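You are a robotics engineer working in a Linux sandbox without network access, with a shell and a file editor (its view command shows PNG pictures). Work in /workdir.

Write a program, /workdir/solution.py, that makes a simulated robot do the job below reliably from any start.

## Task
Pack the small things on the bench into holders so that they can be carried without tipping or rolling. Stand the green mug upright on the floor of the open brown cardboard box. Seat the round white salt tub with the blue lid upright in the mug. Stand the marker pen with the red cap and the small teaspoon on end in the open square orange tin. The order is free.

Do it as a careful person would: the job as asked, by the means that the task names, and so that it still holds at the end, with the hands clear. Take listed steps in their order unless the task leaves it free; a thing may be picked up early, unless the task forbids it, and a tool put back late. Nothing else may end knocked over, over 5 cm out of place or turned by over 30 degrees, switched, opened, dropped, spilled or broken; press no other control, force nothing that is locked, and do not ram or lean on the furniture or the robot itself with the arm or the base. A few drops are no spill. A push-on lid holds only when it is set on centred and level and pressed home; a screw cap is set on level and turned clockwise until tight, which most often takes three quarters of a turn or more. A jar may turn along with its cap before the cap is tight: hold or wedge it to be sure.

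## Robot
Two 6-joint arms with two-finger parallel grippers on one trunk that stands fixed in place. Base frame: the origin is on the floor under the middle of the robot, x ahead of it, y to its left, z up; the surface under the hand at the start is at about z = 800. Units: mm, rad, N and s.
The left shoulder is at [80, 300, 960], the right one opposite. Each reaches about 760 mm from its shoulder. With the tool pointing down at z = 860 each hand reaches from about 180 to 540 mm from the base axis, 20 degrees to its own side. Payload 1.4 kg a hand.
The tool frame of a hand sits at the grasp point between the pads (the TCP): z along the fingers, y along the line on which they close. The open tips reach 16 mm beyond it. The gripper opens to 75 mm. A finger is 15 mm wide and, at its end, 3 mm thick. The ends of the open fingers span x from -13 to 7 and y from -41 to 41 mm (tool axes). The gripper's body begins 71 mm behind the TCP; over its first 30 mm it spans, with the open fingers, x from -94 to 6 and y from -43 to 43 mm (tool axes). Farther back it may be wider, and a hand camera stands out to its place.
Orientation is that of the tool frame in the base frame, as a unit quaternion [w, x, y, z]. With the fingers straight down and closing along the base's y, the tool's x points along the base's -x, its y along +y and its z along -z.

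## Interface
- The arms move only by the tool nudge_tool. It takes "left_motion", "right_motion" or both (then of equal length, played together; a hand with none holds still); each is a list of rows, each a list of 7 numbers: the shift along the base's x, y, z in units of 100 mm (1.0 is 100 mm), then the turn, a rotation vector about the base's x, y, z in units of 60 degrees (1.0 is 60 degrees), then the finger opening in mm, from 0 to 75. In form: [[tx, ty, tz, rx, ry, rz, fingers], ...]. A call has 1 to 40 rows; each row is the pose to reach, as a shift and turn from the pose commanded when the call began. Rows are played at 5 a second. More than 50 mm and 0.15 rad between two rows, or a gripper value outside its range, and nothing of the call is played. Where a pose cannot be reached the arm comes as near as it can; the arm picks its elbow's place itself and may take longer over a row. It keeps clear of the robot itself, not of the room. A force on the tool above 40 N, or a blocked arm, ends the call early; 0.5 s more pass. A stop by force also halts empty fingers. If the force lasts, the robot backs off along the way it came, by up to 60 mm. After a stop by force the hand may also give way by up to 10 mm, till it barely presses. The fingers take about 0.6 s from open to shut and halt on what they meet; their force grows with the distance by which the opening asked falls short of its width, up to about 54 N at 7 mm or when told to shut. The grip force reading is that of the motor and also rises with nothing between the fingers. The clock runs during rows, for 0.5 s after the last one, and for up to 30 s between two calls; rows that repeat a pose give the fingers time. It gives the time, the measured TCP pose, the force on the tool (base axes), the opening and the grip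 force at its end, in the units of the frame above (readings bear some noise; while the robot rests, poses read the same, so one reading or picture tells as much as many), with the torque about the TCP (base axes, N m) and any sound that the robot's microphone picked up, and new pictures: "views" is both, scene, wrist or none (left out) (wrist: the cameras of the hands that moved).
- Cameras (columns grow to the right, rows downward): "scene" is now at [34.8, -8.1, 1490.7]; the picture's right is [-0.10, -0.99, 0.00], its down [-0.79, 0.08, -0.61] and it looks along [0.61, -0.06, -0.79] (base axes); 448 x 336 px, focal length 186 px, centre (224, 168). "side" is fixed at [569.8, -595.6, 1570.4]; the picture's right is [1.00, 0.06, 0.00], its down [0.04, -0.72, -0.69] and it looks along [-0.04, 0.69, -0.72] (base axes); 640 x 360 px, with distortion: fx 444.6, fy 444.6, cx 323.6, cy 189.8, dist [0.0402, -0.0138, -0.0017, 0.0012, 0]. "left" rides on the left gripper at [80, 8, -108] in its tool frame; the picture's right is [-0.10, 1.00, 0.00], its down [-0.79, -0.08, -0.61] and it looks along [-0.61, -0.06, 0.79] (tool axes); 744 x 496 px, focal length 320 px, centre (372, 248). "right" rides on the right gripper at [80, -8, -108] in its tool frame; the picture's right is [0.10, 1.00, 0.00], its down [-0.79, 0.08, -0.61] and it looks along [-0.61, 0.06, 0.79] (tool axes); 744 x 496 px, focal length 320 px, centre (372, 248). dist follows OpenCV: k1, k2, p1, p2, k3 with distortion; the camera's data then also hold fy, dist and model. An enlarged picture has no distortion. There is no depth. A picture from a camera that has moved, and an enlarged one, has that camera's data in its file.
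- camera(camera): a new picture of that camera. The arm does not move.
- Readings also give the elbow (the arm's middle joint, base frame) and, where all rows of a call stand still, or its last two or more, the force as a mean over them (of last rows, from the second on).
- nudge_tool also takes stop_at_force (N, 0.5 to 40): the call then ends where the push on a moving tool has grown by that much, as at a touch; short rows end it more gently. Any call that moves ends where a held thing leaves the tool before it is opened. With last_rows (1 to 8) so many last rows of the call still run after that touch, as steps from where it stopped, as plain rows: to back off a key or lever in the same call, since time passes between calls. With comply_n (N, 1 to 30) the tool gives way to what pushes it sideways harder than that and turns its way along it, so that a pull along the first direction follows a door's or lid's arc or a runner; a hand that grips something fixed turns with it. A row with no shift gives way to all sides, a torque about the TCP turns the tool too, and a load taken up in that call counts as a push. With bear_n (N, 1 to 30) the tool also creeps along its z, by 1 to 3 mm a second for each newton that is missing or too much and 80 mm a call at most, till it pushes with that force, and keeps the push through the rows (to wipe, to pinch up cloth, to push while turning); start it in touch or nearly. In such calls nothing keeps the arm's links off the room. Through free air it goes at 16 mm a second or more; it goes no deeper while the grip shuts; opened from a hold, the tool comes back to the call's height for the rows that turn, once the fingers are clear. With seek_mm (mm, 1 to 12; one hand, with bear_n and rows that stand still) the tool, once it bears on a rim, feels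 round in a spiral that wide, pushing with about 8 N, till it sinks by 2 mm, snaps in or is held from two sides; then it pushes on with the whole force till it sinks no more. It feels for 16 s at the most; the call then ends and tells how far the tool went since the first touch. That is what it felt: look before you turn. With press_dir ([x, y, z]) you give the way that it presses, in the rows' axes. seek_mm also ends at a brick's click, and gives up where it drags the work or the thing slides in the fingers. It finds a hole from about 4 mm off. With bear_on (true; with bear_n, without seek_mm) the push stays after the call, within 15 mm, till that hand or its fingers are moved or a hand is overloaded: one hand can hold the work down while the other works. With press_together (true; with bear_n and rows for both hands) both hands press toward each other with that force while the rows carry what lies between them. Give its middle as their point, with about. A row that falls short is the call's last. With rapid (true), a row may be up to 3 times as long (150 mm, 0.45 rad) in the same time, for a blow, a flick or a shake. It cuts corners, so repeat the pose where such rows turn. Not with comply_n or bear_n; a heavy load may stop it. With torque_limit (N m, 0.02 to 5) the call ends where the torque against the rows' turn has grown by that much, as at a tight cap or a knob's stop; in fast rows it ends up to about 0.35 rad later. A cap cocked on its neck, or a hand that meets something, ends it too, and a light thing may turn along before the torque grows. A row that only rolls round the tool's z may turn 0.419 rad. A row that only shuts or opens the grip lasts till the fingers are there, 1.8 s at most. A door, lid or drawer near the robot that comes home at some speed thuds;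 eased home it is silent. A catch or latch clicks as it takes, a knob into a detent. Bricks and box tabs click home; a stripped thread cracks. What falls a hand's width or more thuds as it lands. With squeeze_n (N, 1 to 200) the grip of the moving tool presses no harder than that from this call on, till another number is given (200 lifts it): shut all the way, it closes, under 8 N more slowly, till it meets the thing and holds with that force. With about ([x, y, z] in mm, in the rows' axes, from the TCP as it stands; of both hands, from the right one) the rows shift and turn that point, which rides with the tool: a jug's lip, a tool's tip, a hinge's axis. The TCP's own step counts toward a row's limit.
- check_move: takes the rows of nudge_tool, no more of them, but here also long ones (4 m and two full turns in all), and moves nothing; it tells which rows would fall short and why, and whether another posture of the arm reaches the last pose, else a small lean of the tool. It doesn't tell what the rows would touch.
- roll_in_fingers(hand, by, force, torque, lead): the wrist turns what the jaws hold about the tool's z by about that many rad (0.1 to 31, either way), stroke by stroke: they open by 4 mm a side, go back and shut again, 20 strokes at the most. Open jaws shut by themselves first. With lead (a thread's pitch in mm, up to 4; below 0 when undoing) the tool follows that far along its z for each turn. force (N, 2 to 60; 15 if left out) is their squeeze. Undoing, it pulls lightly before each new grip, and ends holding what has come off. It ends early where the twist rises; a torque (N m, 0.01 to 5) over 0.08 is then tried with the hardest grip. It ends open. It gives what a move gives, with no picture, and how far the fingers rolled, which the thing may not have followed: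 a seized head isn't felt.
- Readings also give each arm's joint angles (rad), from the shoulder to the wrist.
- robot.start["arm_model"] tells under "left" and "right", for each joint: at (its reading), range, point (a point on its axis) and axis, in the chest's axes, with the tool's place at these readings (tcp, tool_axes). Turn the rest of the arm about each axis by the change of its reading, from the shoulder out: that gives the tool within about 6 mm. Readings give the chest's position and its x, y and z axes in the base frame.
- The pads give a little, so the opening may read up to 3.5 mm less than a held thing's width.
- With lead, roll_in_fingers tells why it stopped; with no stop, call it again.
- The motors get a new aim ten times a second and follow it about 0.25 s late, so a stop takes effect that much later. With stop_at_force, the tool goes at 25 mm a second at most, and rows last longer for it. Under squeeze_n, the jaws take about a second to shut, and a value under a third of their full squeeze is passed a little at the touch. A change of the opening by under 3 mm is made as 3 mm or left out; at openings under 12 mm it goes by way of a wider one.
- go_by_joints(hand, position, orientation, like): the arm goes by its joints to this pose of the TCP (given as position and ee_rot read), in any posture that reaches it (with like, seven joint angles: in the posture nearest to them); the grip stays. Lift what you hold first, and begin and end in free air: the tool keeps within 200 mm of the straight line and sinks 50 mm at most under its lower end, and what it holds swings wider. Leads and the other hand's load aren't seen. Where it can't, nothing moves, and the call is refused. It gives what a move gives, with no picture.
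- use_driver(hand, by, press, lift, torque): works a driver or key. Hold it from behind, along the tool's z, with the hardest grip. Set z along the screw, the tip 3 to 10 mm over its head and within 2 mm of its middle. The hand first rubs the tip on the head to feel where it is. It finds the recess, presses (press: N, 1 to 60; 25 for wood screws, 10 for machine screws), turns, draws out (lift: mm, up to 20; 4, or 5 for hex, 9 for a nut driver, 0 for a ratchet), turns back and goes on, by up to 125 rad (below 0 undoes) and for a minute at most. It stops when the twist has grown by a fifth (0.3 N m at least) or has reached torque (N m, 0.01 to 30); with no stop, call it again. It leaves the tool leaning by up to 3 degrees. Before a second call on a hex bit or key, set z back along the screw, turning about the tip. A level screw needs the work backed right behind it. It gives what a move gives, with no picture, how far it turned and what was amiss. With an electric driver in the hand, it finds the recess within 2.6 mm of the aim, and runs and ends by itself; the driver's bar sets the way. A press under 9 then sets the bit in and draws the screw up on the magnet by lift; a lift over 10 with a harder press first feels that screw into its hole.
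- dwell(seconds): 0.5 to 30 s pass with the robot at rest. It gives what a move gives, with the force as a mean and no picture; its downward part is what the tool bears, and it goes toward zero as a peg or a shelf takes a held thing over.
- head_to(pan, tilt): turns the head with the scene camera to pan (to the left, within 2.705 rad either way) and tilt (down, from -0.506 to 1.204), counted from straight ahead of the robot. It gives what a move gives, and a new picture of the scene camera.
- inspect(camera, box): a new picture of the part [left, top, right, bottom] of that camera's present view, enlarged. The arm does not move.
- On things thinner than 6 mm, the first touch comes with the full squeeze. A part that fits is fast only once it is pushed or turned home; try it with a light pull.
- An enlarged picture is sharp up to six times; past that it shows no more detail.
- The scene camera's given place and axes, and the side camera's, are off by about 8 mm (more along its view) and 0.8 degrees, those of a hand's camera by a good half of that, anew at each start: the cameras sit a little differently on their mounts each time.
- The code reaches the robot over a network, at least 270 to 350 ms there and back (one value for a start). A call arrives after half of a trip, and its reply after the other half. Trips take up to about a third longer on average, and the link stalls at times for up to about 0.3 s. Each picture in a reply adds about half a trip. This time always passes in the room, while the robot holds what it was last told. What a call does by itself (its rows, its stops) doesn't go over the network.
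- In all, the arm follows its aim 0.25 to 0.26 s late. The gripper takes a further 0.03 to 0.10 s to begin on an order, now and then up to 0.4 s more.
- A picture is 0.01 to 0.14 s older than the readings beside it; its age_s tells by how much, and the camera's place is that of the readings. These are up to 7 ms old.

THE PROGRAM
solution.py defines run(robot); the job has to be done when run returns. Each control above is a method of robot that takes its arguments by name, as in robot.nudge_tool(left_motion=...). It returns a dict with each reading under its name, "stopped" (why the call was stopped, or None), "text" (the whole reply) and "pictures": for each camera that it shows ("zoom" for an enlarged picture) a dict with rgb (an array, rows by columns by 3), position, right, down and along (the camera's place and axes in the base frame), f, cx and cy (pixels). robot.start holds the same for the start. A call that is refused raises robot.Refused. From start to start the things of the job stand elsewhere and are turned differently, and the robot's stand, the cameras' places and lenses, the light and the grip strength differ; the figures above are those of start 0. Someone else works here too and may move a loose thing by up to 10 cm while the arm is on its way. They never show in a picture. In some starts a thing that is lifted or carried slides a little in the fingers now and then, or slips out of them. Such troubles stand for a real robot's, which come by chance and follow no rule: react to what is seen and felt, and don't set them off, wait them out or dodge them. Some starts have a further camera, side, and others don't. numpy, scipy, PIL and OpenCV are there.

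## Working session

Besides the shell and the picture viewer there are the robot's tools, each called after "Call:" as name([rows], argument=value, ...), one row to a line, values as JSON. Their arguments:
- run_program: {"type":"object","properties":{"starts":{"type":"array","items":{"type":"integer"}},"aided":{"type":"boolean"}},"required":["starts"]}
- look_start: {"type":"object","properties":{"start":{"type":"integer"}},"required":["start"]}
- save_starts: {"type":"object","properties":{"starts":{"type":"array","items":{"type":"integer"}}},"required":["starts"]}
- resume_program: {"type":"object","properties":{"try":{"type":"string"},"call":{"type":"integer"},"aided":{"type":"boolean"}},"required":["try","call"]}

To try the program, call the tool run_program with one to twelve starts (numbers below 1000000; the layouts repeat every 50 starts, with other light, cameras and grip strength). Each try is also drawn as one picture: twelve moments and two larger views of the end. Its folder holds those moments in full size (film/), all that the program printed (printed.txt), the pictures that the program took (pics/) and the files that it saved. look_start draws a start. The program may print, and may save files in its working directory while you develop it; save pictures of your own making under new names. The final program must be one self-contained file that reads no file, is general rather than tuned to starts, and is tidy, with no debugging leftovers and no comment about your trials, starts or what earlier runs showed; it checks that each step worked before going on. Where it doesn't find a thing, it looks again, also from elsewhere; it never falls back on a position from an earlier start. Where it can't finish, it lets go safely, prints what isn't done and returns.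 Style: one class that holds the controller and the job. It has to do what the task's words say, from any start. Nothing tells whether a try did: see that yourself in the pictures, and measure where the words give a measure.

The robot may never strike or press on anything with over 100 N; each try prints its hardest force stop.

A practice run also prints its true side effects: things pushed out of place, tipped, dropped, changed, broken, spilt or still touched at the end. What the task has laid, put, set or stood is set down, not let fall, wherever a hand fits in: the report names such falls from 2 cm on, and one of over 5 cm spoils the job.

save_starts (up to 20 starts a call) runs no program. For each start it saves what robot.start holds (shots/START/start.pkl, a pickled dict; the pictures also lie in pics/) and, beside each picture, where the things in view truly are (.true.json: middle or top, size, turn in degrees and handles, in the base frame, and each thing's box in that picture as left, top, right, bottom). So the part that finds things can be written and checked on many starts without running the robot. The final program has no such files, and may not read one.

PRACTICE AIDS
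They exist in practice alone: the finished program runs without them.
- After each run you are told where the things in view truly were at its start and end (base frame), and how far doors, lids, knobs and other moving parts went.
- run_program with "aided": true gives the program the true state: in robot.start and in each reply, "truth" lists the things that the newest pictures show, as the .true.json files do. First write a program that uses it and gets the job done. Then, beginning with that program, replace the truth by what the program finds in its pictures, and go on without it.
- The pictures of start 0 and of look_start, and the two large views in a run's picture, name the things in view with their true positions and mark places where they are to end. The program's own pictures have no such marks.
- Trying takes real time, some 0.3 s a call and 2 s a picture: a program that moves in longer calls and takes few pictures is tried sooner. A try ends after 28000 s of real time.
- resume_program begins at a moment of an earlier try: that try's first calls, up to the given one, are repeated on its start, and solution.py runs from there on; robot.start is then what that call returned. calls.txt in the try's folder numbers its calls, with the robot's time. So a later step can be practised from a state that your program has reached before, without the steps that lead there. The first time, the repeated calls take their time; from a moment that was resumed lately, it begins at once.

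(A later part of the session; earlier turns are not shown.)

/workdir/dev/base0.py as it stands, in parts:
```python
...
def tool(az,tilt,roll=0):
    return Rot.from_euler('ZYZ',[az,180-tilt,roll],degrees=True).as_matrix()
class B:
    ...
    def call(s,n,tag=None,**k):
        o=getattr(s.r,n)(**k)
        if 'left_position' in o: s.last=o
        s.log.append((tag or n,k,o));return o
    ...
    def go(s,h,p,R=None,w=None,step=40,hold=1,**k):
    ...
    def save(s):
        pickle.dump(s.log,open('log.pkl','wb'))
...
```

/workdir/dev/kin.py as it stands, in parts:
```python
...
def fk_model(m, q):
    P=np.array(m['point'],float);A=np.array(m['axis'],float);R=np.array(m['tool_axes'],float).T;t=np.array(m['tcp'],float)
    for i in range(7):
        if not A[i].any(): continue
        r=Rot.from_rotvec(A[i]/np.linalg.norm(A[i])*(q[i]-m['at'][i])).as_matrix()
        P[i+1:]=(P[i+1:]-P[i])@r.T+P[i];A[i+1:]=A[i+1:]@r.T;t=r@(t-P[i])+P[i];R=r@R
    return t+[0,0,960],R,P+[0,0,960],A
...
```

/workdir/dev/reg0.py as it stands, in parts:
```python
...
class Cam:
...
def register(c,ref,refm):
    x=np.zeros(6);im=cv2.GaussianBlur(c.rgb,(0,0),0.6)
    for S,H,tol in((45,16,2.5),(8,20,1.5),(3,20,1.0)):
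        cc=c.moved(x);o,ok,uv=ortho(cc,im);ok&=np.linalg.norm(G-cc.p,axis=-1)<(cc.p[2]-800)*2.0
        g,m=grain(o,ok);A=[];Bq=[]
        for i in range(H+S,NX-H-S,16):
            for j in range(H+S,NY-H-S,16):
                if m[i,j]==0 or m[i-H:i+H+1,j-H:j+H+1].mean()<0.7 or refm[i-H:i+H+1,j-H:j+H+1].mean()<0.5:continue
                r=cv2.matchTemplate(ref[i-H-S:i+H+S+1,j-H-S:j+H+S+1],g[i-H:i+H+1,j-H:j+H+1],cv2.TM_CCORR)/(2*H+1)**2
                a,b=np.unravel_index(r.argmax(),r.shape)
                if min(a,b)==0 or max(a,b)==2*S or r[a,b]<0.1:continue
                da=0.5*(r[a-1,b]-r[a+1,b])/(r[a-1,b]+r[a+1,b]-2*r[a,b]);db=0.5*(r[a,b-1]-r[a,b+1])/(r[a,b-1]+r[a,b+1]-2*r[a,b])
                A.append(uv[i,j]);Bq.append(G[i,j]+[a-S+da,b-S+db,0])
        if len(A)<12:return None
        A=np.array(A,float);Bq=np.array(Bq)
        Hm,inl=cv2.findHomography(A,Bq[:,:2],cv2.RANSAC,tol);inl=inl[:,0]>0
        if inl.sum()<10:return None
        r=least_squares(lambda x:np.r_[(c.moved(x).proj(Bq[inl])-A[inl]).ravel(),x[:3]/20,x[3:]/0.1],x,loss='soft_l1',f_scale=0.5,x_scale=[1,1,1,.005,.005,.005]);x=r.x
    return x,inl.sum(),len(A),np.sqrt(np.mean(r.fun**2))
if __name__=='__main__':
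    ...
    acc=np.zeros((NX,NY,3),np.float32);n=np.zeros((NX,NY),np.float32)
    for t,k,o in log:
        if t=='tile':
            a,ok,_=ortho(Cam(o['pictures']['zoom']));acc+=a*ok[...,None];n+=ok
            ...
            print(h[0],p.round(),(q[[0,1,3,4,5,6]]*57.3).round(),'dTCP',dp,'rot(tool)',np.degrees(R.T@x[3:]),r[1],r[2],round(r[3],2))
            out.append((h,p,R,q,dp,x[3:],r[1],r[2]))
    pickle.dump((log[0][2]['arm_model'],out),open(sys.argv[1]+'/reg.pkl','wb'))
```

View /tmp/m1.png

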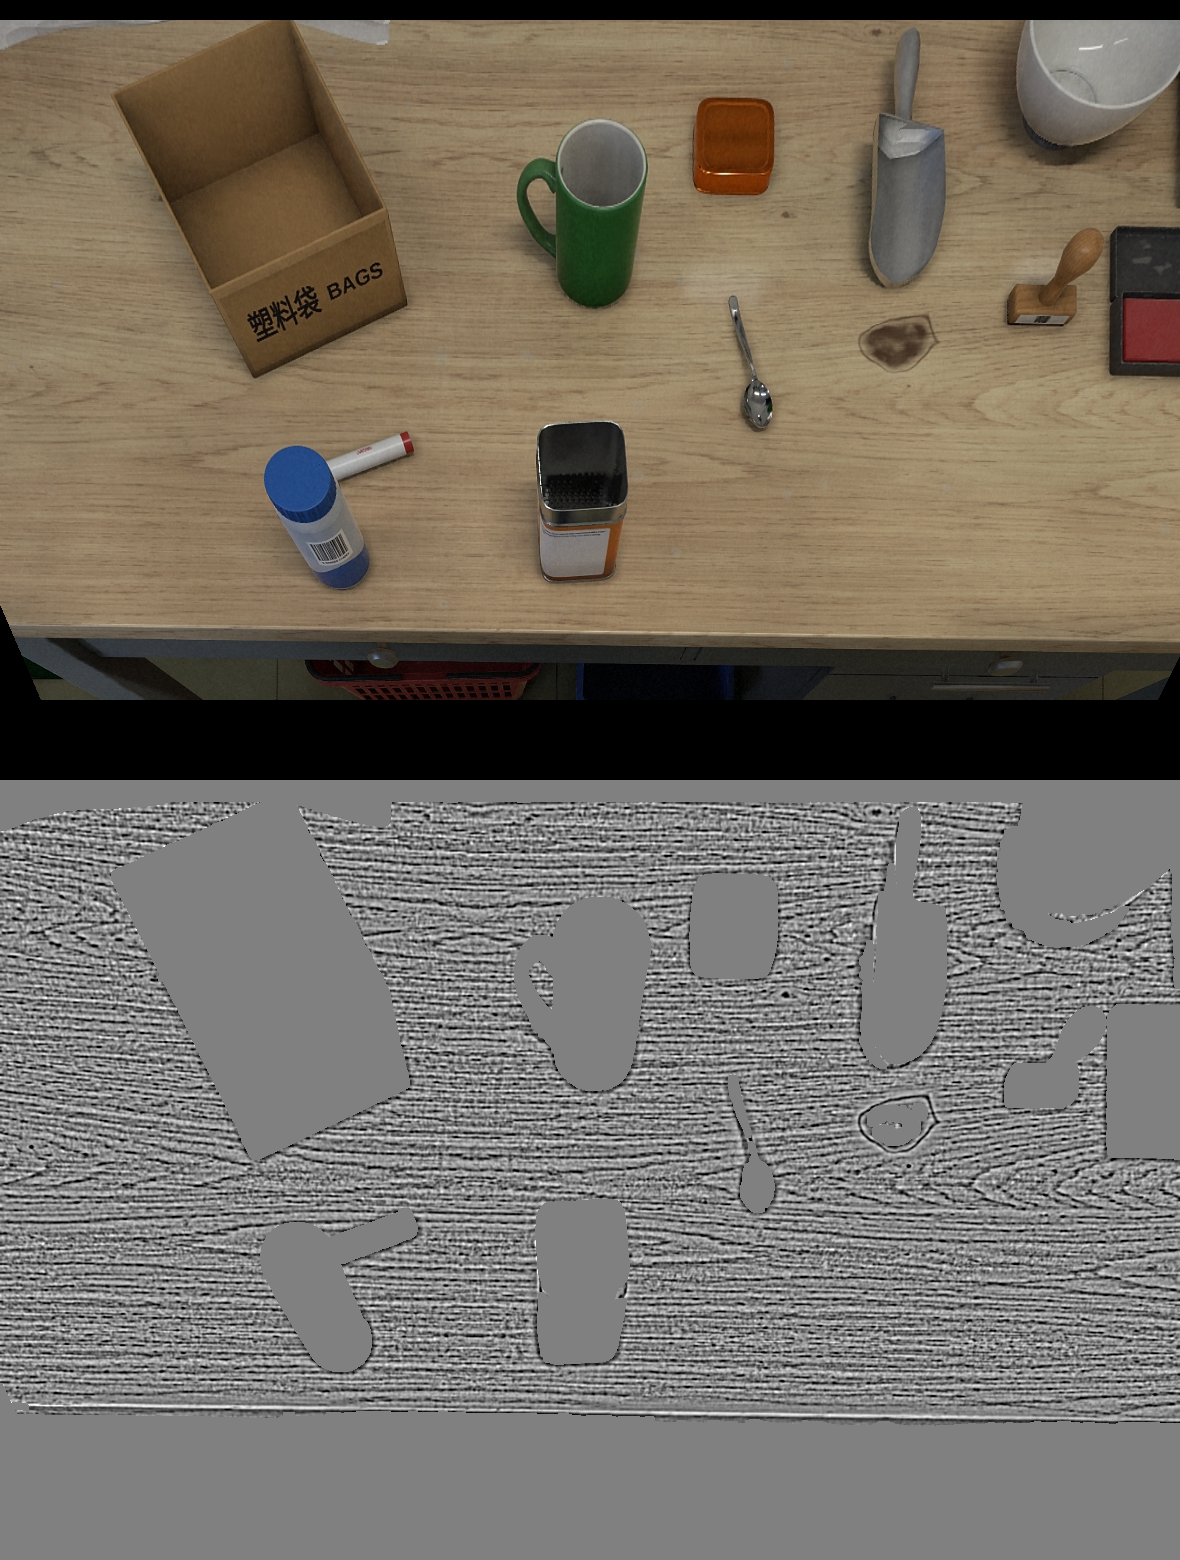

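```bash
cd /workdir/dev; sed -i 's/return x,inl.sum(),len(A),np.sqrt(np.mean(r.fun\*\*2))/return x,inl.sum(),len(A),np.sqrt(np.mean(r.fun**2)),A[inl],Bq[inl]/; s/out.append((h,p,R,q,dp,x\[3:\],r\[1\],r\[2\]))/out.append(dict(h=h,p=p,R=R,q=q,x=x,n=r[1],N=r[2],uv=r[4],X=r[5],cp=c.p,cR=c.R,f=c.f,c=c.c,F=o[h+"_contact_force"],prev=prev[h+"_joint angles"]))/' reg0.py
python3 - <<'E'
s=open('reg0.py').read()
s=s.replace("    for t,k,o in log:\n        if t=='nudge_tool'","    cur=log[0][2]\n    for t,k,o in log:\n        if t=='nudge_tool':prev,cur=cur,o\n        if t=='tile':sc=Cam(o['pictures']['zoom'])\n        if t=='nudge_tool'").replace("['arm_model'],out)","['arm_model'],out,sc.p)")
open('reg0.py','w').write(s)
E
(python3 reg0.py ../runs/004_start0 >/dev/null 2>&1 & python3 reg0.py ../runs/004_start5 2>/dev/null | awk 'NR%4==0'; wait)
cat > ba0.py <<'E'
import numpy as np,pickle,sys,cv2
from scipy.spatial.transform import Rotation as Rot
from scipy.optimize import least_squares
from kin import fk_model
np.set_printoptions(precision=2,suppress=True,linewidth=200)
model,obs,sp=pickle.load(open(sys.argv[1]+'/reg.pkl','rb'))
obs=[o for o in obs if o['n']>80]
rv=lambda v:cv2.Rodrigues(np.radians(np.array(v,float)))[0]
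for o in obs:
    t,R,P,A=fk_model(model[o['h']],o['q']);o['fkerr']=t-o['p'];k=[0,1,3,4,5,6];o['P']=P[k];o['A']=A[k]
    pts=[P[3],P[4],o['p']+o['R']@[-44,0,-110]];ms=[1.0,1.0,0.8]
    o['tau']=np.array([sum(m*np.cross(x-o['P'][j],[0,0,-9.81e-3])@o['A'][j] for x,m,l in zip(pts,ms,[1,2,5]) if j<=l) for j in range(6)])
    o['dir']=np.tanh((o['q']-np.array(o['prev']))[k]/0.02)
    i=np.random.default_rng(0).permutation(len(o['uv']))[:60];o['uv6']=o['uv'][i];o['X6']=o['X'][i]
print('fk err',np.abs([o['fkerr'] for o in obs]).max(0), 'mount',obs[0]['R'].T@(obs[0]['cp']-obs[0]['p']),obs[-1]['R'].T@(obs[-1]['cp']-obs[-1]['p']))
def world(s,X):
    d=(X-sp)@rv(s[3:]).T;p=sp+s[:3];return p+d*((800-p[2])/d[:,2:])
def cam(a,o):
    dq=np.radians(a[:6]+a[6:12]*o['tau']+a[24:30]*o['dir']+a[30:36]*np.tanh(o['tau']/0.1)+a[36:42]*(o['q'][[0,1,3,4,5,6]]-[0,.46,1.63,1.04,1.57,0]))
    p=o['cp']+o['R']@a[12:15]+o['R']@(rv(a[15:18])-np.eye(3))@o['R'].T@(o['cp']-o['p']);R=o['R']@rv(a[15:18])@o['R'].T@o['cR']
    for j in range(5,-1,-1):
        r=cv2.Rodrigues(o['A'][j]*dq[j])[0];p=r@(p-o['P'][j])+o['P'][j];R=r@R
    r=rv(a[21:24]);return r@(p-o['P'][0])+o['P'][0]+a[18:21],r@R
def fit(name,sig):
    sig=np.r_[[6,6,6,.6,.6,.6],sig,sig];on=sig>0
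    def res(y):
        x=np.zeros(len(sig));x[on]=y*sig[on];r=[y]
        for o in obs:
            p,R=cam(x[6:48] if o['h']=='left' else x[48:],o);v=(world(x[:6],o['X6'])-p)@R
            r.append((v[:,:2]/v[:,2:]*o['f']+o['c']-o['uv6']).ravel()/2)
        return np.concatenate(r)
    r=least_squares(res,np.zeros(on.sum()),method='lm',max_nfev=on.sum()*5);x=np.zeros(len(sig));x[on]=r.x*sig[on]
    E=[]
    for o in obs:
        p,R=cam(x[6:48] if o['h']=='left' else x[48:],o);K=np.array([[o['f'],0,o['c'][0]],[0,o['f'],o['c'][1]],[0,0,1]])
        W=world(x[:6],o['X']);_,a,b=cv2.solvePnP(W,o['uv'],K,None,cv2.Rodrigues(R.T)[0],(-R.T@p)[:,None],True);R2=cv2.Rodrigues(a)[0].T;p2=-R2@b[:,0]
        t=o['cR'].T@(o['p']-o['cp']);v=(W-p2)@R2;E.append(np.r_[p2+R2@t-p-R@t,np.degrees(cv2.Rodrigues(R2@R.T)[0][:,0]),np.std(v[:,:2]/v[:,2:]*o['f']+o['c']-o['uv'])])
    print('==',name,'px',np.sqrt(np.mean(r.fun[on.sum():]**2))*2,'rms',np.sqrt(np.mean(np.square(E),0)),'scene',x[:6])
    for a in (x[6:48],x[48:]):print('  ',*[f'{n} {a[i*6:i*6+6]}' for i,n in enumerate(['off','flex','tool','base','dir','play','gain']) if a[i*6:i*6+6].any()])
Z=[0]*6;off=[1]*6;flex=[0,.3,.3,.5,.5,.5];tl=[5,5,5,4,4,4];base=[4,4,4,.5,.5,.5];dr=[.2]*6;play=[0,0,0,.3,.3,.3];gain=[1]*6
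fit('off+tool',off+Z+tl+Z*4)
fit('off+flex+tool',off+flex+tl+Z*4)
fit('+base',off+flex+tl+base+Z*3)
fit('+dir',off+flex+tl+Z+dr+Z*2)
fit('+play',off+flex+tl+Z+Z+play+Z)
fit('+gain',off+flex+tl+Z*3+gain)
fit('all',off+flex+tl+base+dr+play+gain)
E
export OMP_NUM_THREADS=1; python3 ba0.py ../runs/004_start0 > /tmp/a.txt & python3 ba0.py ../runs/004_start5 >/tmp/b.txt; wait; cat /tmp/a.txt /tmp/b.txt
```

```text
l [ 621.  353. 1019.] [-5. 54. 21. 68. 90.  0.] dTCP [  3.7 -12.6   3.4] rot(tool) [-0.9 -2.5  0.5] 46 46 0.19
l [ 463.  207. 1022.] [13. 23. 68. 68. 88. -7.] dTCP [ -3.  -13.5   6.1] rot(tool) [-1.5 -2.4  1.2] 426 442 0.2
l [ 407.  316. 1022.] [ -3.  14.  79.  74.  85. -19.] dTCP [-0.1 -8.   5.8] rot(tool) [-1.9 -1.9  1.1] 500 516 0.2
l [ 526.  249. 1028.] [ 6. 27. 63. 60. 90.  0.] dTCP [ -4.2 -14.    6.4] rot(tool) [-0.9 -2.4  0.9] 263 274 0.21
l [ 414.  105. 1007.] [ 29.  -0. 107.  30.  91.   1.] dTCP [ -5.2 -10.5   6.8] rot(tool) [-0.9 -2.6  0.8] 204 204 0.15
r [ 408.  -68. 1001.] [34. 38. 48. 85. 90.  0.] dTCP [  4.7 -10.1  -0.4] rot(tool) [-0.3  1.4 -0.5] 585 629 0.26
r [ 469.  101. 1026.] [44. 51. 27. 62. 90.  0.] dTCP [  2.9 -12.3  -4.7] rot(tool) [ 0.   1.6 -1.2] 174 186 0.25
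r [ 514. -333. 1005.] [-4. 23. 73. 54. 90.  0.] dTCP [-0.2 -6.6  0.1] rot(tool) [-0.7  1.4 -0.8] 297 328 0.26
r [ 386. -331. 1030.] [-5. -3. 97. 58. 90.  0.] dTCP [ 1.5 -4.7  0.8] rot(tool) [-0.8  1.2 -0.7] 429 456 0.23
r [ 471.   -8. 1040.] [36. 32. 54. 58. 91.  1.] dTCP [  3.2 -11.8  -2.4] rot(tool) [ 0.   1.5 -0.9] 309 347 0.27
r [ 405. -276.  997.] [  4. -12. 119.  31.  90.  -0.] dTCP [ 0.3 -5.5 -0. ] rot(tool) [-0.5  1.3 -0.9] 160 164 0.24
fk err [0.56 0.64 0.5 ] mount [  80.91    7.62 -107.58] [  79.8    -7.83 -107.51]
== off+tool px 1.9244623514921435 rms [2.11 2.34 1.68 0.48 0.38 0.17 0.24] scene [-14.02   3.64  11.24  -1.41   0.22   0.93]
   off [ 0.06  0.98 -1.22  5.55  1.24 -0.43] tool [ 3.24  7.22  0.32  0.07 -0.6  -2.2 ]
   off [ 1.28  1.79 -1.99  3.99  2.45 -2.57] tool [-2.56 -4.16 -1.47  0.01 -0.96  1.96]
== off+flex+tool px 1.779362319956444 rms [2.07 2.43 1.64 0.51 0.37 0.15 0.23] scene [-13.79   1.31   9.4   -1.23   0.24   0.79]
   off [ 0.27  1.4  -0.06  5.6   1.23 -0.35] flex [ 0.   -0.03 -0.3   0.58  0.45 -0.04] tool [ 2.87  6.91  0.59  0.   -0.72 -2.11]
   off [ 1.14  1.92  5.08  3.14  2.15 -1.65] flex [ 0.   -0.08 -1.37  2.11  0.7  -0.11] tool [-2.41 -4.83  0.59  0.25 -1.33  1.14]
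== +base px 1.7316573145429048 rms [2.14 1.73 1.73 0.4  0.38 0.15 0.22] scene [-12.78   1.29   1.16  -1.19  -0.12   0.5 ]
   off [ 0.34  1.09  0.39  5.73  1.18 -0.3 ] flex [ 0.   -0.01 -0.37  0.74  0.68 -0.04] tool [ 3.14  6.56  1.74 -0.   -0.8  -1.95] base [ 5.29 -2.38 -2.72  0.04 -0.29 -0.08]
   off [ 0.58  2.97  3.93  3.74  2.09 -1.69] flex [ 0.   -0.08 -1.28  1.81  0.43 -0.07] tool [-3.9  -4.42 -1.3   0.19 -1.25  1.12] base [ 0.39  1.8  -9.05  0.26 -1.16  0.14]
== +dir px 1.5308557497204875 rms [1.53 2.01 1.42 0.42 0.27 0.12 0.25] scene [-11.53  -0.45   8.23  -1.13   0.4    0.73]
   off [-0.08  1.22 -0.94  5.22  1.14  0.34] flex [ 0.    0.01 -0.11  0.9  -1.04 -0.02] tool [ 2.24  4.13  0.21  0.13 -0.22 -1.  ] dir [-0.12  0.03  0.18  0.1  -0.   -0.14]
   off [ 1.22  1.46  6.32  3.61  2.   -1.07] flex [ 0.   -0.05 -1.73  2.89  0.81 -0.09] tool [-2.42 -6.22  5.25  0.35 -1.18  0.68] dir [-0.07 -0.03  0.06 -0.1  -0.04 -0.08]
== +play px 1.7591986369011892 rms [2.06 2.33 1.63 0.49 0.36 0.15 0.23] scene [-14.26   0.83   8.99  -1.2    0.19   0.76]
   off [ 0.35  1.29  0.07  5.12  1.2  -0.28] flex [ 0.   -0.04 -0.33  0.72 -0.16 -0.04] tool [ 1.33  7.4   1.7  -0.03 -1.03 -2.07] play [ 0.    0.    0.    0.81  0.52 -0.13]
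   off [ 1.11  1.58  5.19  3.79  2.17 -1.6 ] flex [ 0.   -0.07 -1.38  2.35 -0.16 -0.11] tool [-2.87 -4.73  2.09  0.27 -1.41  1.1 ] play [ 0.    0.    0.   -0.58  0.35 -0.39]
== +gain px 1.633075261223008 rms [1.98 2.04 1.54 0.38 0.36 0.15 0.23] scene [-14.17   2.01  10.06  -1.22   0.21   0.69]
   off [ 0.35  4.   -2.04  4.98  1.3  -0.33] flex [ 0.   -0.32  0.14  2.01 -0.3  -0.03] tool [ 3.24  7.77  0.5   0.1  -0.64 -2.06] gain [-0.05  3.31  1.26  1.74 -0.28 -0.03]
   off [ 1.02  6.17 -1.5   4.78  2.02 -0.82] flex [ 0.   -0.61 -0.22  1.7  -0.3  -0.12] tool [-3.19 -4.75  5.37  0.4  -1.28  0.21] gain [ 0.    4.44  0.57  0.19 -1.19  0.34]
== all px 1.2347597002982953 rms [1.62 0.96 1.32 0.19 0.27 0.14 0.22] scene [-11.91  -0.48   6.37  -1.08  -0.1    0.5 ]
   off [ 0.    2.68 -1.84  4.11  1.17  0.21] flex [ 0.   -0.11 -0.07  1.17 -0.39 -0.01] tool [ 2.    3.61  3.29  0.22 -0.58 -1.03] base [ 5.91  0.93  1.5   0.08 -0.27 -0.  ] dir [-0.12  0.02  0.19  0.12  0.07 -0.09] play [ 0.    0.    0.    1.82  0.91 -0.05] gain [ 0.04  1.24  0.66  0.21  1.2  -0.01]
   off [ 0.74  9.28  0.07  3.03  1.87 -0.47] flex [ 0.   -0.9  -0.35  2.96 -0.34 -0.05] tool [-4.36 -6.88  9.72  0.3  -0.99  0.03] base [-0.62 -0.71  3.67 -0.03 -1.22  0.18] dir [-0.06 -0.41 -0.25 -0.08 -0.04 -0.07] play [ 0.    0.    0.   -0.1   0.45 -0.19] gain [-0.22  6.33  0.59  0.67 -0.38  0.17]
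fk err [0.44 0.83 0.9 ] mount [  80.74    7.55 -107.81] [  79.73   -8.25 -107.38]
== off+tool px 1.0369296844389695 rms [1.05 2.1  0.92 0.32 0.2  0.19 0.26] scene [-5.11  6.02 13.31  0.17  0.19 -0.93]
   off [ 2.21  0.33 -0.55 -2.35  2.32 -0.28] tool [  7.19   0.64 -12.07   0.55  -0.03  -0.34]
   off [-1.83  0.82 -0.5   1.3  -0.89 -1.19] tool [-0.69  1.91 -8.51  0.08 -0.27 -0.29]
== off+flex+tool px 0.9916393875781482 rms [0.94 2.02 0.89 0.31 0.18 0.17 0.26] scene [-4.95  7.03 13.09  0.1   0.22 -0.86]
   off [ 2.12 -0.65 -0.77 -2.67  2.3  -0.23] flex [ 0.    0.07  0.2  -0.28 -0.35  0.01] tool [  6.82   0.49 -11.92   0.58   0.14  -0.3 ]
   off [-1.78  0.37 -0.23  1.29 -0.7  -0.99] flex [ 0.    0.04  0.06 -0.37  1.41 -0.1 ] tool [-2.44  2.76 -9.44 -0.1  -0.41 -0.52]
== +base px 0.8619273363406795 rms [0.69 1.26 0.61 0.16 0.16 0.15 0.21] scene [-5.91  7.59  5.42 -0.09 -0.17 -0.06]
   off [ 1.04 -0.5   0.15 -2.84  2.3  -0.21] flex [ 0.    0.09  0.09  0.22  0.35 -0.01] tool [ 6.95 -0.21 -8.11  0.47  0.06 -0.25] base [-2.05 -2.74  0.47 -0.28 -0.64 -0.26]
   off [-0.89  1.37 -0.56  1.65 -0.89 -1.18] flex [ 0.    0.   -0.   -0.34  1.54 -0.06] tool [ -3.49   3.27 -10.15  -0.13  -0.35  -0.4 ] base [ 4.68 -0.63 -5.66 -0.07 -0.87 -0.22]
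== +dir px 0.6906875512062234 rms [0.77 1.61 0.83 0.28 0.17 0.1  0.25] scene [-3.97  6.4  11.08  0.13  0.19 -0.91]
   off [ 2.16 -0.22 -0.81 -2.69  2.22 -0.59] flex [ 0.    0.06  0.17 -0.31 -0.01  0.03] tool [  6.26   0.02 -12.56   0.52   0.14  -0.64] dir [-0.07 -0.05 -0.03  0.    0.01 -0.02]
   off [-1.55 -0.14 -0.53  1.37 -0.74 -0.44] flex [ 0.    0.06  0.08  0.08  0.49 -0.05] tool [-1.74  0.25 -5.29  0.   -0.13 -0.88] dir [-0.14  0.01  0.01 -0.04 -0.01 -0.08]
== +play px 0.9887644619406035 rms [0.92 2.   0.88 0.31 0.18 0.17 0.26] scene [-4.95  7.1  13.09  0.09  0.23 -0.86]
   off [ 2.12 -0.6  -0.8  -2.62  2.3  -0.2 ] flex [ 0.    0.07  0.21 -0.34 -0.19  0.01] tool [  7.05   0.47 -12.29   0.58   0.21  -0.27] play [ 0.    0.    0.   -0.12 -0.11  0.03]
   off [-1.77  0.22 -0.21  1.41 -0.67 -0.91] flex [ 0.    0.04  0.07 -0.28  0.81 -0.1 ] tool [-2.75  2.81 -8.81 -0.1  -0.47 -0.58] play [ 0.    0.    0.   -0.04  0.22 -0.34]
== +gain px 0.9538498483967748 rms [0.98 2.16 0.83 0.31 0.15 0.22 0.23] scene [-8.91  6.86 13.09  0.12  0.06 -0.99]
   off [ 2.21  0.29 -0.92 -1.6   2.35 -0.31] flex [ 0.   -0.04  0.05 -0.54 -0.05  0.  ] tool [ 8.31  0.23 -9.29  0.59  0.17 -0.34] gain [ 0.13  1.07  0.29 -0.55  0.13  0.03]
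   off [-2.05 -0.64  0.06  1.9  -0.76 -0.81] flex [ 0.    0.15 -0.05  0.09  0.25 -0.09] tool [-1.65  3.11 -8.08 -0.03 -0.67 -0.78] gain [ 0.23 -0.13  0.54  0.36 -0.85  0.36]
== all px 0.43143434440212736 rms [0.37 0.65 0.34 0.09 0.07 0.07 0.2 ] scene [-6.34  6.2   3.52  0.05 -0.32 -0.09]
   off [ 1.01 -0.16 -0.66 -1.75  2.13 -0.57] flex [ 0.    0.08  0.06 -0.01  0.03  0.  ] tool [ 6.23 -0.04 -7.12  0.43 -0.02 -0.59] base [-1.7  -2.23 -1.38 -0.15 -0.73 -0.25] dir [-0.07 -0.09 -0.07 -0.01  0.    0.03] play [ 0.    0.    0.   -0.07  0.    0.  ] gain [ 0.1   0.21  0.18 -0.28 -0.83  0.01]
   off [-0.7   1.51 -0.28  1.16 -0.98 -0.59] flex [ 0.   -0.02 -0.02  0.64  0.06 -0.01] tool [-2.22  0.62 -3.39  0.02 -0.2  -0.79] base [ 4.51 -0.52 -1.12  0.02 -1.1  -0.18] dir [-0.15 -0.08 -0.04 -0.03 -0.01 -0.02] play [ 0.    0.    0.    0.03  0.15 -0.03] gain [ 0.03  0.42  0.1   0.18 -0.24  0.07]
```

```bash
cd /workdir/dev; cat > ba1.py <<'E'
import numpy as np,pickle,sys,cv2
from kin import fk_model
np.set_printoptions(precision=2,suppress=True,linewidth=220)
model,obs,sp=pickle.load(open(sys.argv[1]+'/reg.pkl','rb'))
obs=[o for o in obs if o['n']>80]
rv=lambda v:cv2.Rodrigues(np.radians(np.array(v,float)))[0]
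for o in obs:
    t,R,P,A=fk_model(model[o['h']],o['q']);k=[0,1,3,4,5,6];o['P']=P[k];o['A']=A[k]
    pts=[P[3],P[4],o['p']+o['R']@[-44,0,-110]];ms=[1.0,1.0,0.8]
    o['tau']=np.array([sum(m*np.cross(x-o['P'][j],[0,0,-9.81e-3])@o['A'][j] for x,m,l in zip(pts,ms,[1,2,5]) if j<=l) for j in range(6)])
    o['dir']=np.tanh((o['q']-np.array(o['prev']))[k]/0.02);o['dq']=o['q'][k]-[0,.46,1.63,1.04,1.57,0]
def world(s,X):
    d=(X-sp)@rv(s[3:]).T;p=sp+s[:3];return p+d*((800-p[2])/d[:,2:])
def feats(o):
    Jp=np.cross(o['A'],o['p']-o['P']).T*np.pi/180;Jr=o['A'].T;J=np.vstack([Jp,Jr]);Z=np.zeros((3,3));I=np.eye(3);R=o['R']
    return dict(off=J*[1,1,1,4,3,3],offp=np.vstack([Jp,Jr*0])*[1,1,1,2,2,2],offr=np.vstack([Jp*0,Jr])*3,flex=J*o['tau']*[0,.3,.3,.5,.5,.5],flexr=np.vstack([Jp*0,Jr])*o['tau'],tt=np.vstack([R,Z])*5,TT=np.vstack([R,Z])*30,tr=np.vstack([Z,R])*.5,TR=np.vstack([Z,R])*4,
      bt=np.vstack([I,Z])*20,br=np.vstack([np.cross(I,o['p']-o['P'][0]).T*np.pi/180,I]),dir=J*o['dir']*.2,gain=J*o['dq'],gainr=np.vstack([Jp*0,Jr])*o['dq'],play=J*np.tanh(o['tau']/.05)*.3)
for o in obs:o['ft']=feats(o)
def fit(names):
    names=names.split()
    for o in obs:o['F']=np.hstack([o['ft'][n] for n in names])
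    n=obs[0]['F'].shape[1];y=np.zeros(6+2*n);ss=np.array([6,6,6,.6,.6,.6])
    def px(o,s,e):
        r=rv(e[3:]);p=o['p']+e[:3]+r@(o['cp']-o['p']);v=(world(s,o['X'])-p)@(r@o['cR']);return (v[:,:2]/v[:,2:]*o['f']+o['c']-o['uv']).ravel()
    for o in obs:o['e']=np.zeros(6)
    se=np.array([.7,.7,.7,.15,.15,.15])
    for it in range(6):
        H=np.eye(len(y));g=-y.copy();st=[]
        for o in obs:
            sl=slice(6,6+n) if o['h']=='left' else slice(6+n,None);z=np.r_[y[:6]*ss,o['F']@y[sl]+o['e']];r=px(o,z[:6],z[6:])
            J=np.array([(px(o,*np.split(z+d*1e-3,2))-r)/1e-3 for d in np.eye(12)]).T/0.6;r=r/0.6
            M=np.zeros((12,len(y)));M[:6,:6]=np.diag(ss);M[6:,sl]=o['F'];JJ=J.T@J;Jr=J.T@r
            C=np.linalg.inv(JJ[6:,6:]+np.diag(se**-2.));ge=-Jr[6:]-o['e']/se**2;Bm=M.T@JJ[:,6:]
            H+=M.T@JJ@M-Bm@C@Bm.T;g+=-M.T@Jr-Bm@C@ge;st.append((C,ge,Bm,np.std(r)*.6))
        d=np.linalg.solve(H,g);y+=d
        for o,(C,ge,Bm,_) in zip(obs,st):o['e']=o['e']+C@(ge-Bm.T@d)
    E=np.array([o['e'] for o in obs])
    print('==',names,'px',np.mean([s[3] for s in st]).round(2),'rms',np.sqrt(np.mean(E**2,0)),'evid',round(np.sum((E/se)**2)+y@y+np.linalg.slogdet(H)[1]),'scene',y[:6]*ss)
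    if len(sys.argv)>2:
      for a in (y[6:6+n],y[6+n:]):
        i=0;s=''
        for nm in names:k=obs[0]['ft'][nm].shape[1];s+=f' {nm} {a[i:i+k]}';i+=k
        print('  ',s)
for m in sys.argv[2:] or ['off tt tr dir flex','off tt tr bt dir flex','off TT tr dir flex','offp offr tt tr dir flex','offp offr tt tr dir flex bt','offp offr tt TR dir flex bt br','offp offr tt TR dir flex flexr bt br gain gainr play']:fit(m)
E
export OMP_NUM_THREADS=1; python3 ba1.py ../runs/004_start0 > /tmp/a.txt & python3 ba1.py ../runs/004_start5 >/tmp/b.txt; wait; cat /tmp/a.txt /tmp/b.txt
```

```text
== ['off', 'tt', 'tr', 'dir', 'flex'] px 0.21 rms [1.31 0.83 1.15 0.25 0.18 0.13] evid 760 scene [-12.61  -1.2    4.01  -1.12   0.02   1.15]
== ['off', 'tt', 'tr', 'bt', 'dir', 'flex'] px 0.21 rms [1.25 0.86 1.06 0.25 0.17 0.13] evid 745 scene [-1.88 -0.04 -2.1  -1.11  0.03  0.05]
== ['off', 'TT', 'tr', 'dir', 'flex'] px 0.21 rms [1.31 0.83 1.15 0.25 0.18 0.13] evid 778 scene [-12.61  -1.2    3.99  -1.11   0.02   1.15]
== ['offp', 'offr', 'tt', 'tr', 'dir', 'flex'] px 0.21 rms [1.25 0.77 1.05 0.25 0.17 0.13] evid 753 scene [-12.92  -2.13   4.27  -1.11   0.02   1.05]
== ['offp', 'offr', 'tt', 'tr', 'dir', 'flex', 'bt'] px 0.21 rms [1.21 0.79 0.95 0.25 0.16 0.13] evid 745 scene [-1.91 -0.12 -1.57 -1.11  0.03  0.02]
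== ['offp', 'offr', 'tt', 'TR', 'dir', 'flex', 'bt', 'br'] px 0.21 rms [1.2  0.77 0.86 0.07 0.13 0.12] evid 648 scene [-2.05 -0.15 -2.1  -1.1   0.02  0.12]
== ['offp', 'offr', 'tt', 'TR', 'dir', 'flex', 'flexr', 'bt', 'br', 'gain', 'gainr', 'play'] px 0.21 rms [1.09 0.78 0.71 0.07 0.1  0.11] evid 663 scene [-2.15 -0.16  0.38 -1.11  0.02  0.2 ]
== ['off', 'tt', 'tr', 'dir', 'flex'] px 0.2 rms [0.37 0.43 0.59 0.25 0.11 0.08] evid 477 scene [-4.7   7.11  3.64  0.05 -0.27 -0.72]
== ['off', 'tt', 'tr', 'bt', 'dir', 'flex'] px 0.2 rms [0.3  0.38 0.59 0.25 0.11 0.08] evid 484 scene [-0.7   0.99  3.    0.06 -0.27  0.33]
== ['off', 'TT', 'tr', 'dir', 'flex'] px 0.2 rms [0.37 0.43 0.59 0.25 0.12 0.08] evid 493 scene [-4.72  7.13  3.71  0.05 -0.27 -0.72]
== ['offp', 'offr', 'tt', 'tr', 'dir', 'flex'] px 0.2 rms [0.33 0.46 0.58 0.25 0.11 0.08] evid 501 scene [-4.79  6.82  3.51  0.06 -0.27 -0.75]
== ['offp', 'offr', 'tt', 'tr', 'dir', 'flex', 'bt'] px 0.2 rms [0.3  0.4  0.55 0.25 0.11 0.09] evid 507 scene [-0.7   0.96  2.49  0.06 -0.27  0.32]
== ['offp', 'offr', 'tt', 'TR', 'dir', 'flex', 'bt', 'br'] px 0.2 rms [0.26 0.37 0.2  0.03 0.03 0.06] evid 374 scene [-0.92  1.02  2.12  0.06 -0.28  0.25]
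== ['offp', 'offr', 'tt', 'TR', 'dir', 'flex', 'flexr', 'bt', 'br', 'gain', 'gainr', 'play'] px 0.2 rms [0.25 0.35 0.2  0.03 0.03 0.05] evid 432 scene [-1.12  1.02  2.71  0.06 -0.28  0.24]
```

```bash
cd /workdir/dev; export OMP_NUM_THREADS=1; cat >> ba1.py <<'E'
if len(sys.argv)==3:
    for o in obs[::2]:print(o['h'][0],(o['q'][[0,1,3,4,5,6]]*57.3).round(),o['dir'].round(),o['e'],o['n'])
E
python3 ba1.py ../runs/004_start0 'off tt tr bt br dir flex' > /tmp/a.txt & python3 ba1.py ../runs/004_start5 'off tt tr bt br dir flex' 'off tt tr bt br' >/tmp/b.txt; wait; cat /tmp/a.txt /tmp/b.txt
```

```text
== ['off', 'tt', 'tr', 'bt', 'br', 'dir', 'flex'] px 0.21 rms [1.25 0.85 0.93 0.08 0.13 0.12] evid 625 scene [-2.04 -0.07 -2.57 -1.11  0.02  0.14]
    off [ 0.13 -0.08 -0.97  1.57  0.31  0.36] tt [-0.17  0.63 -0.2 ] tr [-0.15 -0.17 -0.09] bt [ 0.78 -0.12 -0.56] br [ 0.07 -0.11 -0.13] dir [-0.57  0.37  0.88  0.44  0.01 -0.35] flex [ 0.    0.13 -0.44  1.87 -0.04  0.  ]
    off [ 0.05  0.1  -1.36  1.35  0.58 -0.34] tt [-1.46 -0.6   0.55] tr [ 0.81 -0.35  0.03] bt [ 0.35  0.16 -0.92] br [ 0.27 -1.17  0.05] dir [-0.34  0.11  0.24 -0.37 -0.29 -0.16] flex [ 0.    0.32 -0.77  1.78  0.33 -0.  ]
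l [39. 35. 45. 83. 90.  0.] [ 1.  1. -1.  1.  1.  1.] [ 0.68 -0.64 -0.07  0.04 -0.24  0.03] 370
l [-6. 28. 67. 49. 90. -0.] [-1.  1. -1.  0. -0. -0.] [ 0.92 -1.78  0.39  0.06 -0.04  0.02] 216
l [13. 13. 88. 56. 90.  0.] [-1. -1.  1. -1.  0. -0.] [ 0.23  0.61 -0.19 -0.03  0.02 -0.03] 407
l [ -6.  26.  65.  65.  71. -37.] [-1.  1. -1. -1. -1. -1.] [-0.12 -0.48 -0.69  0.08  0.16  0.12] 346
l [ -2.  14.  77.  74.  85. -19.] [ 1.  1. -1.  1. -1. -1.] [ 1.01  0.36 -0.48  0.05 -0.06  0.  ] 478
l [20. 31. 56. 78. 90.  0.] [ 1.  1. -1.  1.  0.  0.] [ 0.2  -0.08  0.23 -0.01 -0.04 -0.04] 542
l [23.  0. 94. 57. 90.  0.] [ 1. -1.  1. -1.  0.  1.] [ 0.89  0.17  0.01 -0.08  0.04 -0.03] 447
l [19. 23. 67. 71. 90.  0.] [-1.  1. -1.  1. -0. -0.] [ 0.22  0.03  0.14 -0.02  0.   -0.04] 512
l [-15.   9.  88.  78.  63. -80.] [-1. -1.  1.  1. -1. -1.] [ 0.66 -0.18  0.85 -0.02 -0.16  0.02] 208
r [34. 38. 48. 85. 90. -0.] [ 1.  1. -1.  1. -0. -0.] [ 0.03 -1.04  1.03  0.05 -0.01 -0.14] 493
r [37. 30. 52. 85. 95. 23.] [ 1.  1. -1.  1. -1. -1.] [ 0.69  0.53  1.38 -0.03  0.04 -0.08] 646
r [44. 49. 32. 59. 90.  0.] [-0.  1. -1.  1. -0. -0.] [-1.29 -0.08 -2.94 -0.3   0.44  0.1 ] 185
r [ 12.  41.  40.  78. 117.  51.] [ 1.  1. -1.  1.  1. -1.] [ 1.28 -0.97  1.77  0.09  0.04 -0.12] 417
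r [-4. 23. 74. 54. 90. -0.] [-1. -1.  1. -1.  0. -0.] [ 0.39 -1.11  0.64 -0.08 -0.27 -0.11] 399
r [ 11.  -1. 106.  38. 110.  23.] [-1. -1.  1. -1.  1.  1.] [-0.5   0.15 -0.41  0.04 -0.    0.14] 289
r [-5. -2. 97. 58. 90.  0.] [-1. -1.  1.  1. -0. -0.] [ 0.76 -0.62 -0.44 -0.01 -0.05 -0.01] 580
r [ 6. 55. 19. 68. 90.  1.] [ 1.  1. -1. -1.  0.  0.] [-4.44  3.34 -2.3   0.03  0.28  0.56] 244
r [36. 32. 55. 57. 91.  1.] [ 1.  1. -1.  1.  1.  1.] [ 0.8   0.3   0.98 -0.01 -0.13 -0.12] 299
r [50. 42. 43. 50. 91.  1.] [ 1.  1. -1.  0.  1.  1.] [ 0.86  1.19  1.07  0.15 -0.16 -0.1 ] 147
r [  5. -12. 119.  31.  90.   0.] [-1. -1.  1. -1. -0. -1.] [-0.81 -0.18 -0.92 -0.11 -0.06  0.05] 229
== ['off', 'tt', 'tr', 'bt', 'br', 'dir', 'flex'] px 0.2 rms [0.28 0.37 0.23 0.03 0.04 0.06] evid 332 scene [-0.92  1.04  2.5   0.06 -0.28  0.29]
    off [ 0.42  0.06 -0.74 -0.68  0.69 -0.  ] tt [ 1.39 -0.03 -1.19] tr [ 1.    0.34 -0.02] bt [-0.04 -0.33  0.08] br [-0.14 -0.85 -0.42] dir [-0.4  -0.11  0.02 -0.04 -0.11 -0.05] flex [0.   0.25 0.53 0.63 0.55 0.  ]
    off [-0.31  0.71 -0.74  0.37 -0.38 -0.48] tt [-0.55  0.41 -0.76] tr [ 0.26  0.2  -0.1 ] bt [ 0.56 -0.25 -0.21] br [ 0.06 -1.09 -0.31] dir [-0.74 -0.12  0.02 -0.14 -0.24 -0.09] flex [ 0.    0.15  0.13  0.61  0.7  -0.  ]
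== ['off', 'tt', 'tr', 'bt', 'br'] px 0.2 rms [0.42 0.73 0.48 0.06 0.09 0.14] evid 378 scene [-1.02  1.    5.23  0.06 -0.28  0.38]
    off [ 0.38  0.88  0.15 -0.76  0.67 -0.01] tt [ 1.48  0.03 -1.47] tr [ 0.74  0.41 -0.01] bt [-0.04 -0.29  0.2 ] br [-0.17 -0.82 -0.38]
    off [-0.35  1.39 -0.29  0.25 -0.38 -0.51] tt [-0.35  0.47 -1.06] tr [ 0.05  0.36 -0.09] bt [ 0.61 -0.27 -0.06] br [ 0.04 -1.09 -0.35]
```

```bash
cd /workdir/dev; export OMP_NUM_THREADS=1; sed -i 's/return dict(off=J\*\[1,1,1,4,3,3\],/L=np.array([o["P"][2]-o["P"][1],o["P"][3]-o["P"][2]]).T\/100;qq=o["q"][[0,1,3,4,5,6]]\n    return dict(OFF=J*[3,5,8,8,3,3],len=np.vstack([L,L*0]),s1=np.hstack([J*np.sin(qq),J*np.cos(qq)]),FLEX=J*o["tau"]*2,off=J*[1,1,1,4,3,3],/' ba1.py
python3 ba1.py ../runs/004_start0 'OFF tt tr bt br dir flex' 'OFF tt tr bt br dir flex len' 'OFF tt tr bt br dir FLEX s1' 'OFF tt tr br dir flex' > /tmp/a.txt & python3 ba1.py ../runs/004_start5 'OFF tt tr bt br dir flex' 'OFF tt tr br dir flex' >/tmp/b.txt; wait; cat /tmp/a.txt /tmp/b.txt | grep -v '^   ' ; head -3 /tmp/a.txt; python3 ba1.py ../runs/004_start0 'OFF tt tr bt br flex' | sed -n 1,3p;  python3 - <<'E'
import pickle,numpy as np
np.set_printoptions(precision=1,suppress=True)
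for s in (0,5):
  log=pickle.load(open(f'../runs/004_start{s}/log.pkl','rb'))
  print([ (round(list(o['pictures'].values())[0]['age_s'],2)) for t,k,o in log if t=='nudge_tool' and o.get('pictures')][22:44])
  print(set(l for t,k,o in log for l in o['text'].split('\n') if ':' not in l[:22] and 'allow' not in l))
E
```

```text
== ['OFF', 'tt', 'tr', 'bt', 'br', 'dir', 'flex'] px 0.21 rms [1.24 0.86 0.91 0.08 0.14 0.12] evid 635 scene [-2.03 -0.08 -3.34 -1.11  0.02  0.15]
== ['OFF', 'tt', 'tr', 'bt', 'br', 'dir', 'flex', 'len'] px 0.21 rms [1.17 0.85 0.83 0.08 0.13 0.12] evid 617 scene [-2.07 -0.1  -0.99 -1.11  0.02  0.19]
== ['OFF', 'tt', 'tr', 'bt', 'br', 'dir', 'FLEX', 's1'] px 0.21 rms [1.03 0.85 0.67 0.07 0.11 0.11] evid 611 scene [-2.18 -0.04  4.64 -1.11  0.02  0.34]
== ['OFF', 'tt', 'tr', 'br', 'dir', 'flex'] px 0.21 rms [1.3  0.83 1.06 0.09 0.14 0.13] evid 660 scene [-13.73  -1.38   4.42  -1.11   0.01   1.02]
== ['OFF', 'tt', 'tr', 'bt', 'br', 'dir', 'flex'] px 0.2 rms [0.27 0.37 0.2  0.03 0.04 0.06] evid 348 scene [-0.91  1.06  2.36  0.06 -0.28  0.09]
== ['OFF', 'tt', 'tr', 'br', 'dir', 'flex'] px 0.2 rms [0.32 0.37 0.23 0.03 0.04 0.06] evid 336 scene [-6.09  7.4   4.11  0.05 -0.28 -0.81]
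== ['OFF', 'tt', 'tr', 'bt', 'br', 'dir', 'flex'] px 0.21 rms [1.24 0.86 0.91 0.08 0.14 0.12] evid 635 scene [-2.03 -0.08 -3.34 -1.11  0.02  0.15]
    OFF [ 0.08 -0.03 -0.27  0.85  0.31  0.36] tt [-0.28  0.64 -0.36] tr [-0.14 -0.14 -0.09] bt [ 0.77 -0.14 -0.72] br [ 0.09 -0.12 -0.03] dir [-0.58  0.37  0.89  0.45  0.02 -0.35] flex [ 0.    0.15  0.06  1.56 -0.06  0.  ]
    OFF [ 0.03 -0.   -0.34  0.74  0.59 -0.35] tt [-1.55 -0.59  0.46] tr [ 0.82 -0.29  0.03] bt [ 0.35  0.18 -1.07] br [ 0.29 -1.16  0.01] dir [-0.34  0.21  0.32 -0.37 -0.28 -0.16] flex [ 0.    0.35 -0.16  1.38  0.28 -0.  ]
== ['OFF', 'tt', 'tr', 'bt', 'br', 'flex'] px 0.21 rms [1.43 0.91 0.93 0.07 0.14 0.15] evid 658 scene [-2.14 -0.1  -2.29 -1.11  0.02  0.26]
    OFF [ 0.07 -0.08 -0.19  0.83  0.32  0.37] tt [-0.21  0.73 -0.18] tr [-0.15 -0.28 -0.12] bt [ 0.8  -0.14 -0.61] br [ 0.07 -0.1  -0.02] flex [ 0.    0.17 -0.06  1.16  0.18  0.  ]
    OFF [ 0.04  0.02 -0.33  0.68  0.61 -0.38] tt [-1.49 -0.56  0.39] tr [ 0.71 -0.3   0.04] bt [ 0.38  0.19 -0.96] br [ 0.34 -1.14  0.01] flex [ 0.    0.34  0.08  1.46  0.86 -0.01]
[0.02, 0.05, 0.05, 0.04, 0.06, 0.03, 0.02, 0.05, 0.04, 0.06, 0.03, 0.03, 0.03, 0.03, 0.04, 0.05, 0.05, 0.04, 0.03, 0.04, 0.03, 0.02]
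{'5.75 times; it has an f, cx and cy of its own', "left hand out of reach, approached as far as the arm can: row 2 (row 2: the arm can't take that pose from this posture; short by 5.0 mm and 0.0 rad)", "right hand out of reach, approached as far as the arm can: row 4 (row 4: the arm can't take that pose from this posture; short by 13.0 mm and 0.035 rad)", '5.74 times; it has an f, cx and cy of its own'}
[0.03, 0.03, 0.03, 0.02, 0.04, 0.05, 0.03, 0.03, 0.02, 0.03, 0.02, 0.05, 0.04, 0.04, 0.02, 0.02, 0.02, 0.04, 0.03, 0.03, 0.05, 0.02]
{"right hand out of reach, approached as far as the arm can: row 4 (row 4: the arm can't take that pose from this posture; short by 14.0 mm and 0.035 rad)", '5.91 times; it has an f, cx and cy of its own', "left hand out of reach, approached as far as the arm can: row 2 (row 2: the arm can't take that pose from this posture; short by 8.0 mm and 0.0 rad)"}
```

```bash
cd /workdir/dev; cat base0.py - > ../solution.py <<'E'
def run(robot):
    b=B(robot);out=open('out.txt','w')
    import sys;so=sys.stdout;sys.stdout=out
    def chk(h,poses):
        p0,R0=b.cmd[h]
        rows=[[float(x) for x in list((np.array(p)-p0)/100)+list(Rot.from_matrix(R@R0.T).as_rotvec()/(np.pi/3))+[75]] for p,R in poses]
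        try:o=b.call('check_move',**{h+'_motion':rows});print('CHK',o['text'][:700])
        except Exception as e:print('CHK',e)
    try:
        for h,y in(('left',300),('right',-300)):
            b.go(h,b.cmd[h][0]+[0,0,90])
        chk('left',[([60+690+i,300,890],tool(0,60)) for i in range(40)])
        chk('left',[([400,300,985+i],tool(0,0)) for i in range(40)])
        chk('left',[([400,300,900],tool(100+i,0)) for i in range(30)])
        chk('left',[([400-i*5,300,908],tool(0,60)) for i in range(40)])
        chk('left',[([400-i*6,300,815],tool(0,0)) for i in range(40)])
        chk('left',[([400,200,1000],tool(-60-i,90)) for i in range(40)])
        park={'left':([230,430,1060],tool(35,20)),'right':([230,-470,1060],tool(-40,20))}
        for h in park:b.go(h,*park[h])
        o=b.call('head_to',pan=0.0,tilt=0.95);f=o['pictures']['scene']['f']
        w=f*0.42;hh=w*0.75
        for i in range(-2,2):
            for j in (-1.4,-0.5,0.4):
                x=224+i*w*0.95+w*0.1;y=168+j*hh
                b.call('inspect','tile',camera='scene',box=[x,y,x+w,y+hh])
        # spoon from above and from the side
        b.go('right',[330,-290,960],tool(26,0),views='wrist')
        b.go('right',[345,-270,870],tool(26,0),views='wrist')
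        for w in (50,25,0): b.go('right',[345,-270,870],tool(26,0),w=w,hold=5,views='wrist')
        b.go('right',[335,-275,845],tool(26,40),w=75,views='wrist')
        b.call('inspect',camera='right',box=[172,40,572,307])
        b.go('right',[335,-275,1000],tool(26,40));b.go('right',*park['right'])
        # mug, tub, pen from the side
        b.go('left',[400,150,1000],tool(-32,30),views='wrist')
        b.go('left',[530,10,1000],tool(-32,25),views='wrist')
        b.go('left',[520,20,930],tool(-32,45),views='wrist')
        b.go('left',[520,20,1000],tool(-32,45))
        b.go('left',[440,20,960],tool(-47,-5),views='wrist')
        b.go('left',[420,40,880],tool(-100,0),views='wrist')
        b.go('left',[420,40,1000],tool(-60,20))
        b.go('left',[500,0,1000],tool(-90,50))
        c=b.call('inspect',camera='scene',box=[110,50,270,170])
        b.go('left',[500,0,1000],tool(-80,85,45))
        c=b.call('inspect',camera='scene',box=[110,70,270,190])
    finally:
        b.save();sys.stdout=so;out.close()
E
```

```text
(no output)
```

Call:
run_program(starts=[1], aided=true)

```text
start 1: the program ran to its end; ended at 61 s after 43 calls; force stops 0; side effects: none; picture: runs/005_start1/film.png
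truly, at the start (base frame, mm): mug middle [590.0, -24.0, 847.0], turned 139.0 degrees; bag box top [579.0, 283.0, 804.0], turned -167.0 degrees; salt tub middle [409.0, 190.0, 861.0], turned 130.0 degrees; marker pen middle [407.0, 55.0, 809.0], turned -137.0 degrees; black tea tin middle [479.0, -209.0, 856.0], turned 165.0 degrees; teaspoon middle [368.0, -256.0, 807.0], turned 116.0 degrees; box for folded bags middle [579.0, 283.0, 845.0], turned -167.0 degrees; rubber stamp middle [580.0, -540.0, 839.0], turned -90.0 degrees; left packing bench drawer middle [573.0, 138.0, 672.0], slid to 0.0 (shut 0.0, open 620.0); flour scoop middle [710.0, -395.0, 821.0], turned 0.0 degrees; lid middle [730.0, -230.0, 809.0], turned -90.0 degrees; right packing bench drawer middle [573.0, -578.0, 672.0], slid to 0.0 (shut 0.0, open 620.0); ink pad middle [590.0, -670.0, 808.0], turned -90.0 degrees
truly, at the end (base frame, mm): mug middle [590.0, -24.0, 847.0], turned 139.0 degrees; bag box top [579.0, 283.0, 804.0], turned -167.0 degrees; salt tub middle [409.0, 190.0, 861.0], turned 130.0 degrees; marker pen middle [407.0, 55.0, 809.0], turned -137.0 degrees; black tea tin middle [479.0, -209.0, 856.0], turned 165.0 degrees; teaspoon middle [368.0, -256.0, 807.0], turned 116.0 degrees; box for folded bags middle [579.0, 283.0, 845.0], turned -167.0 degrees; left packing bench drawer middle [573.0, 138.0, 672.0], slid to 0.0 (shut 0.0, open 620.0); lid middle [730.0, -230.0, 809.0], turned -90.0 degrees; rubber stamp middle [580.0, -540.0, 839.0], turned -90.0 degrees
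truly, parts that move: left packing bench drawer slides from 0 (shut) to 620 (open) mm: 0 at the start, 0 to 0 on the way, 0 at the end; right packing bench drawer slides from 0 (shut) to 620 (open) mm: 0 at the start, 0 to 0 on the way, 0 at the end
```

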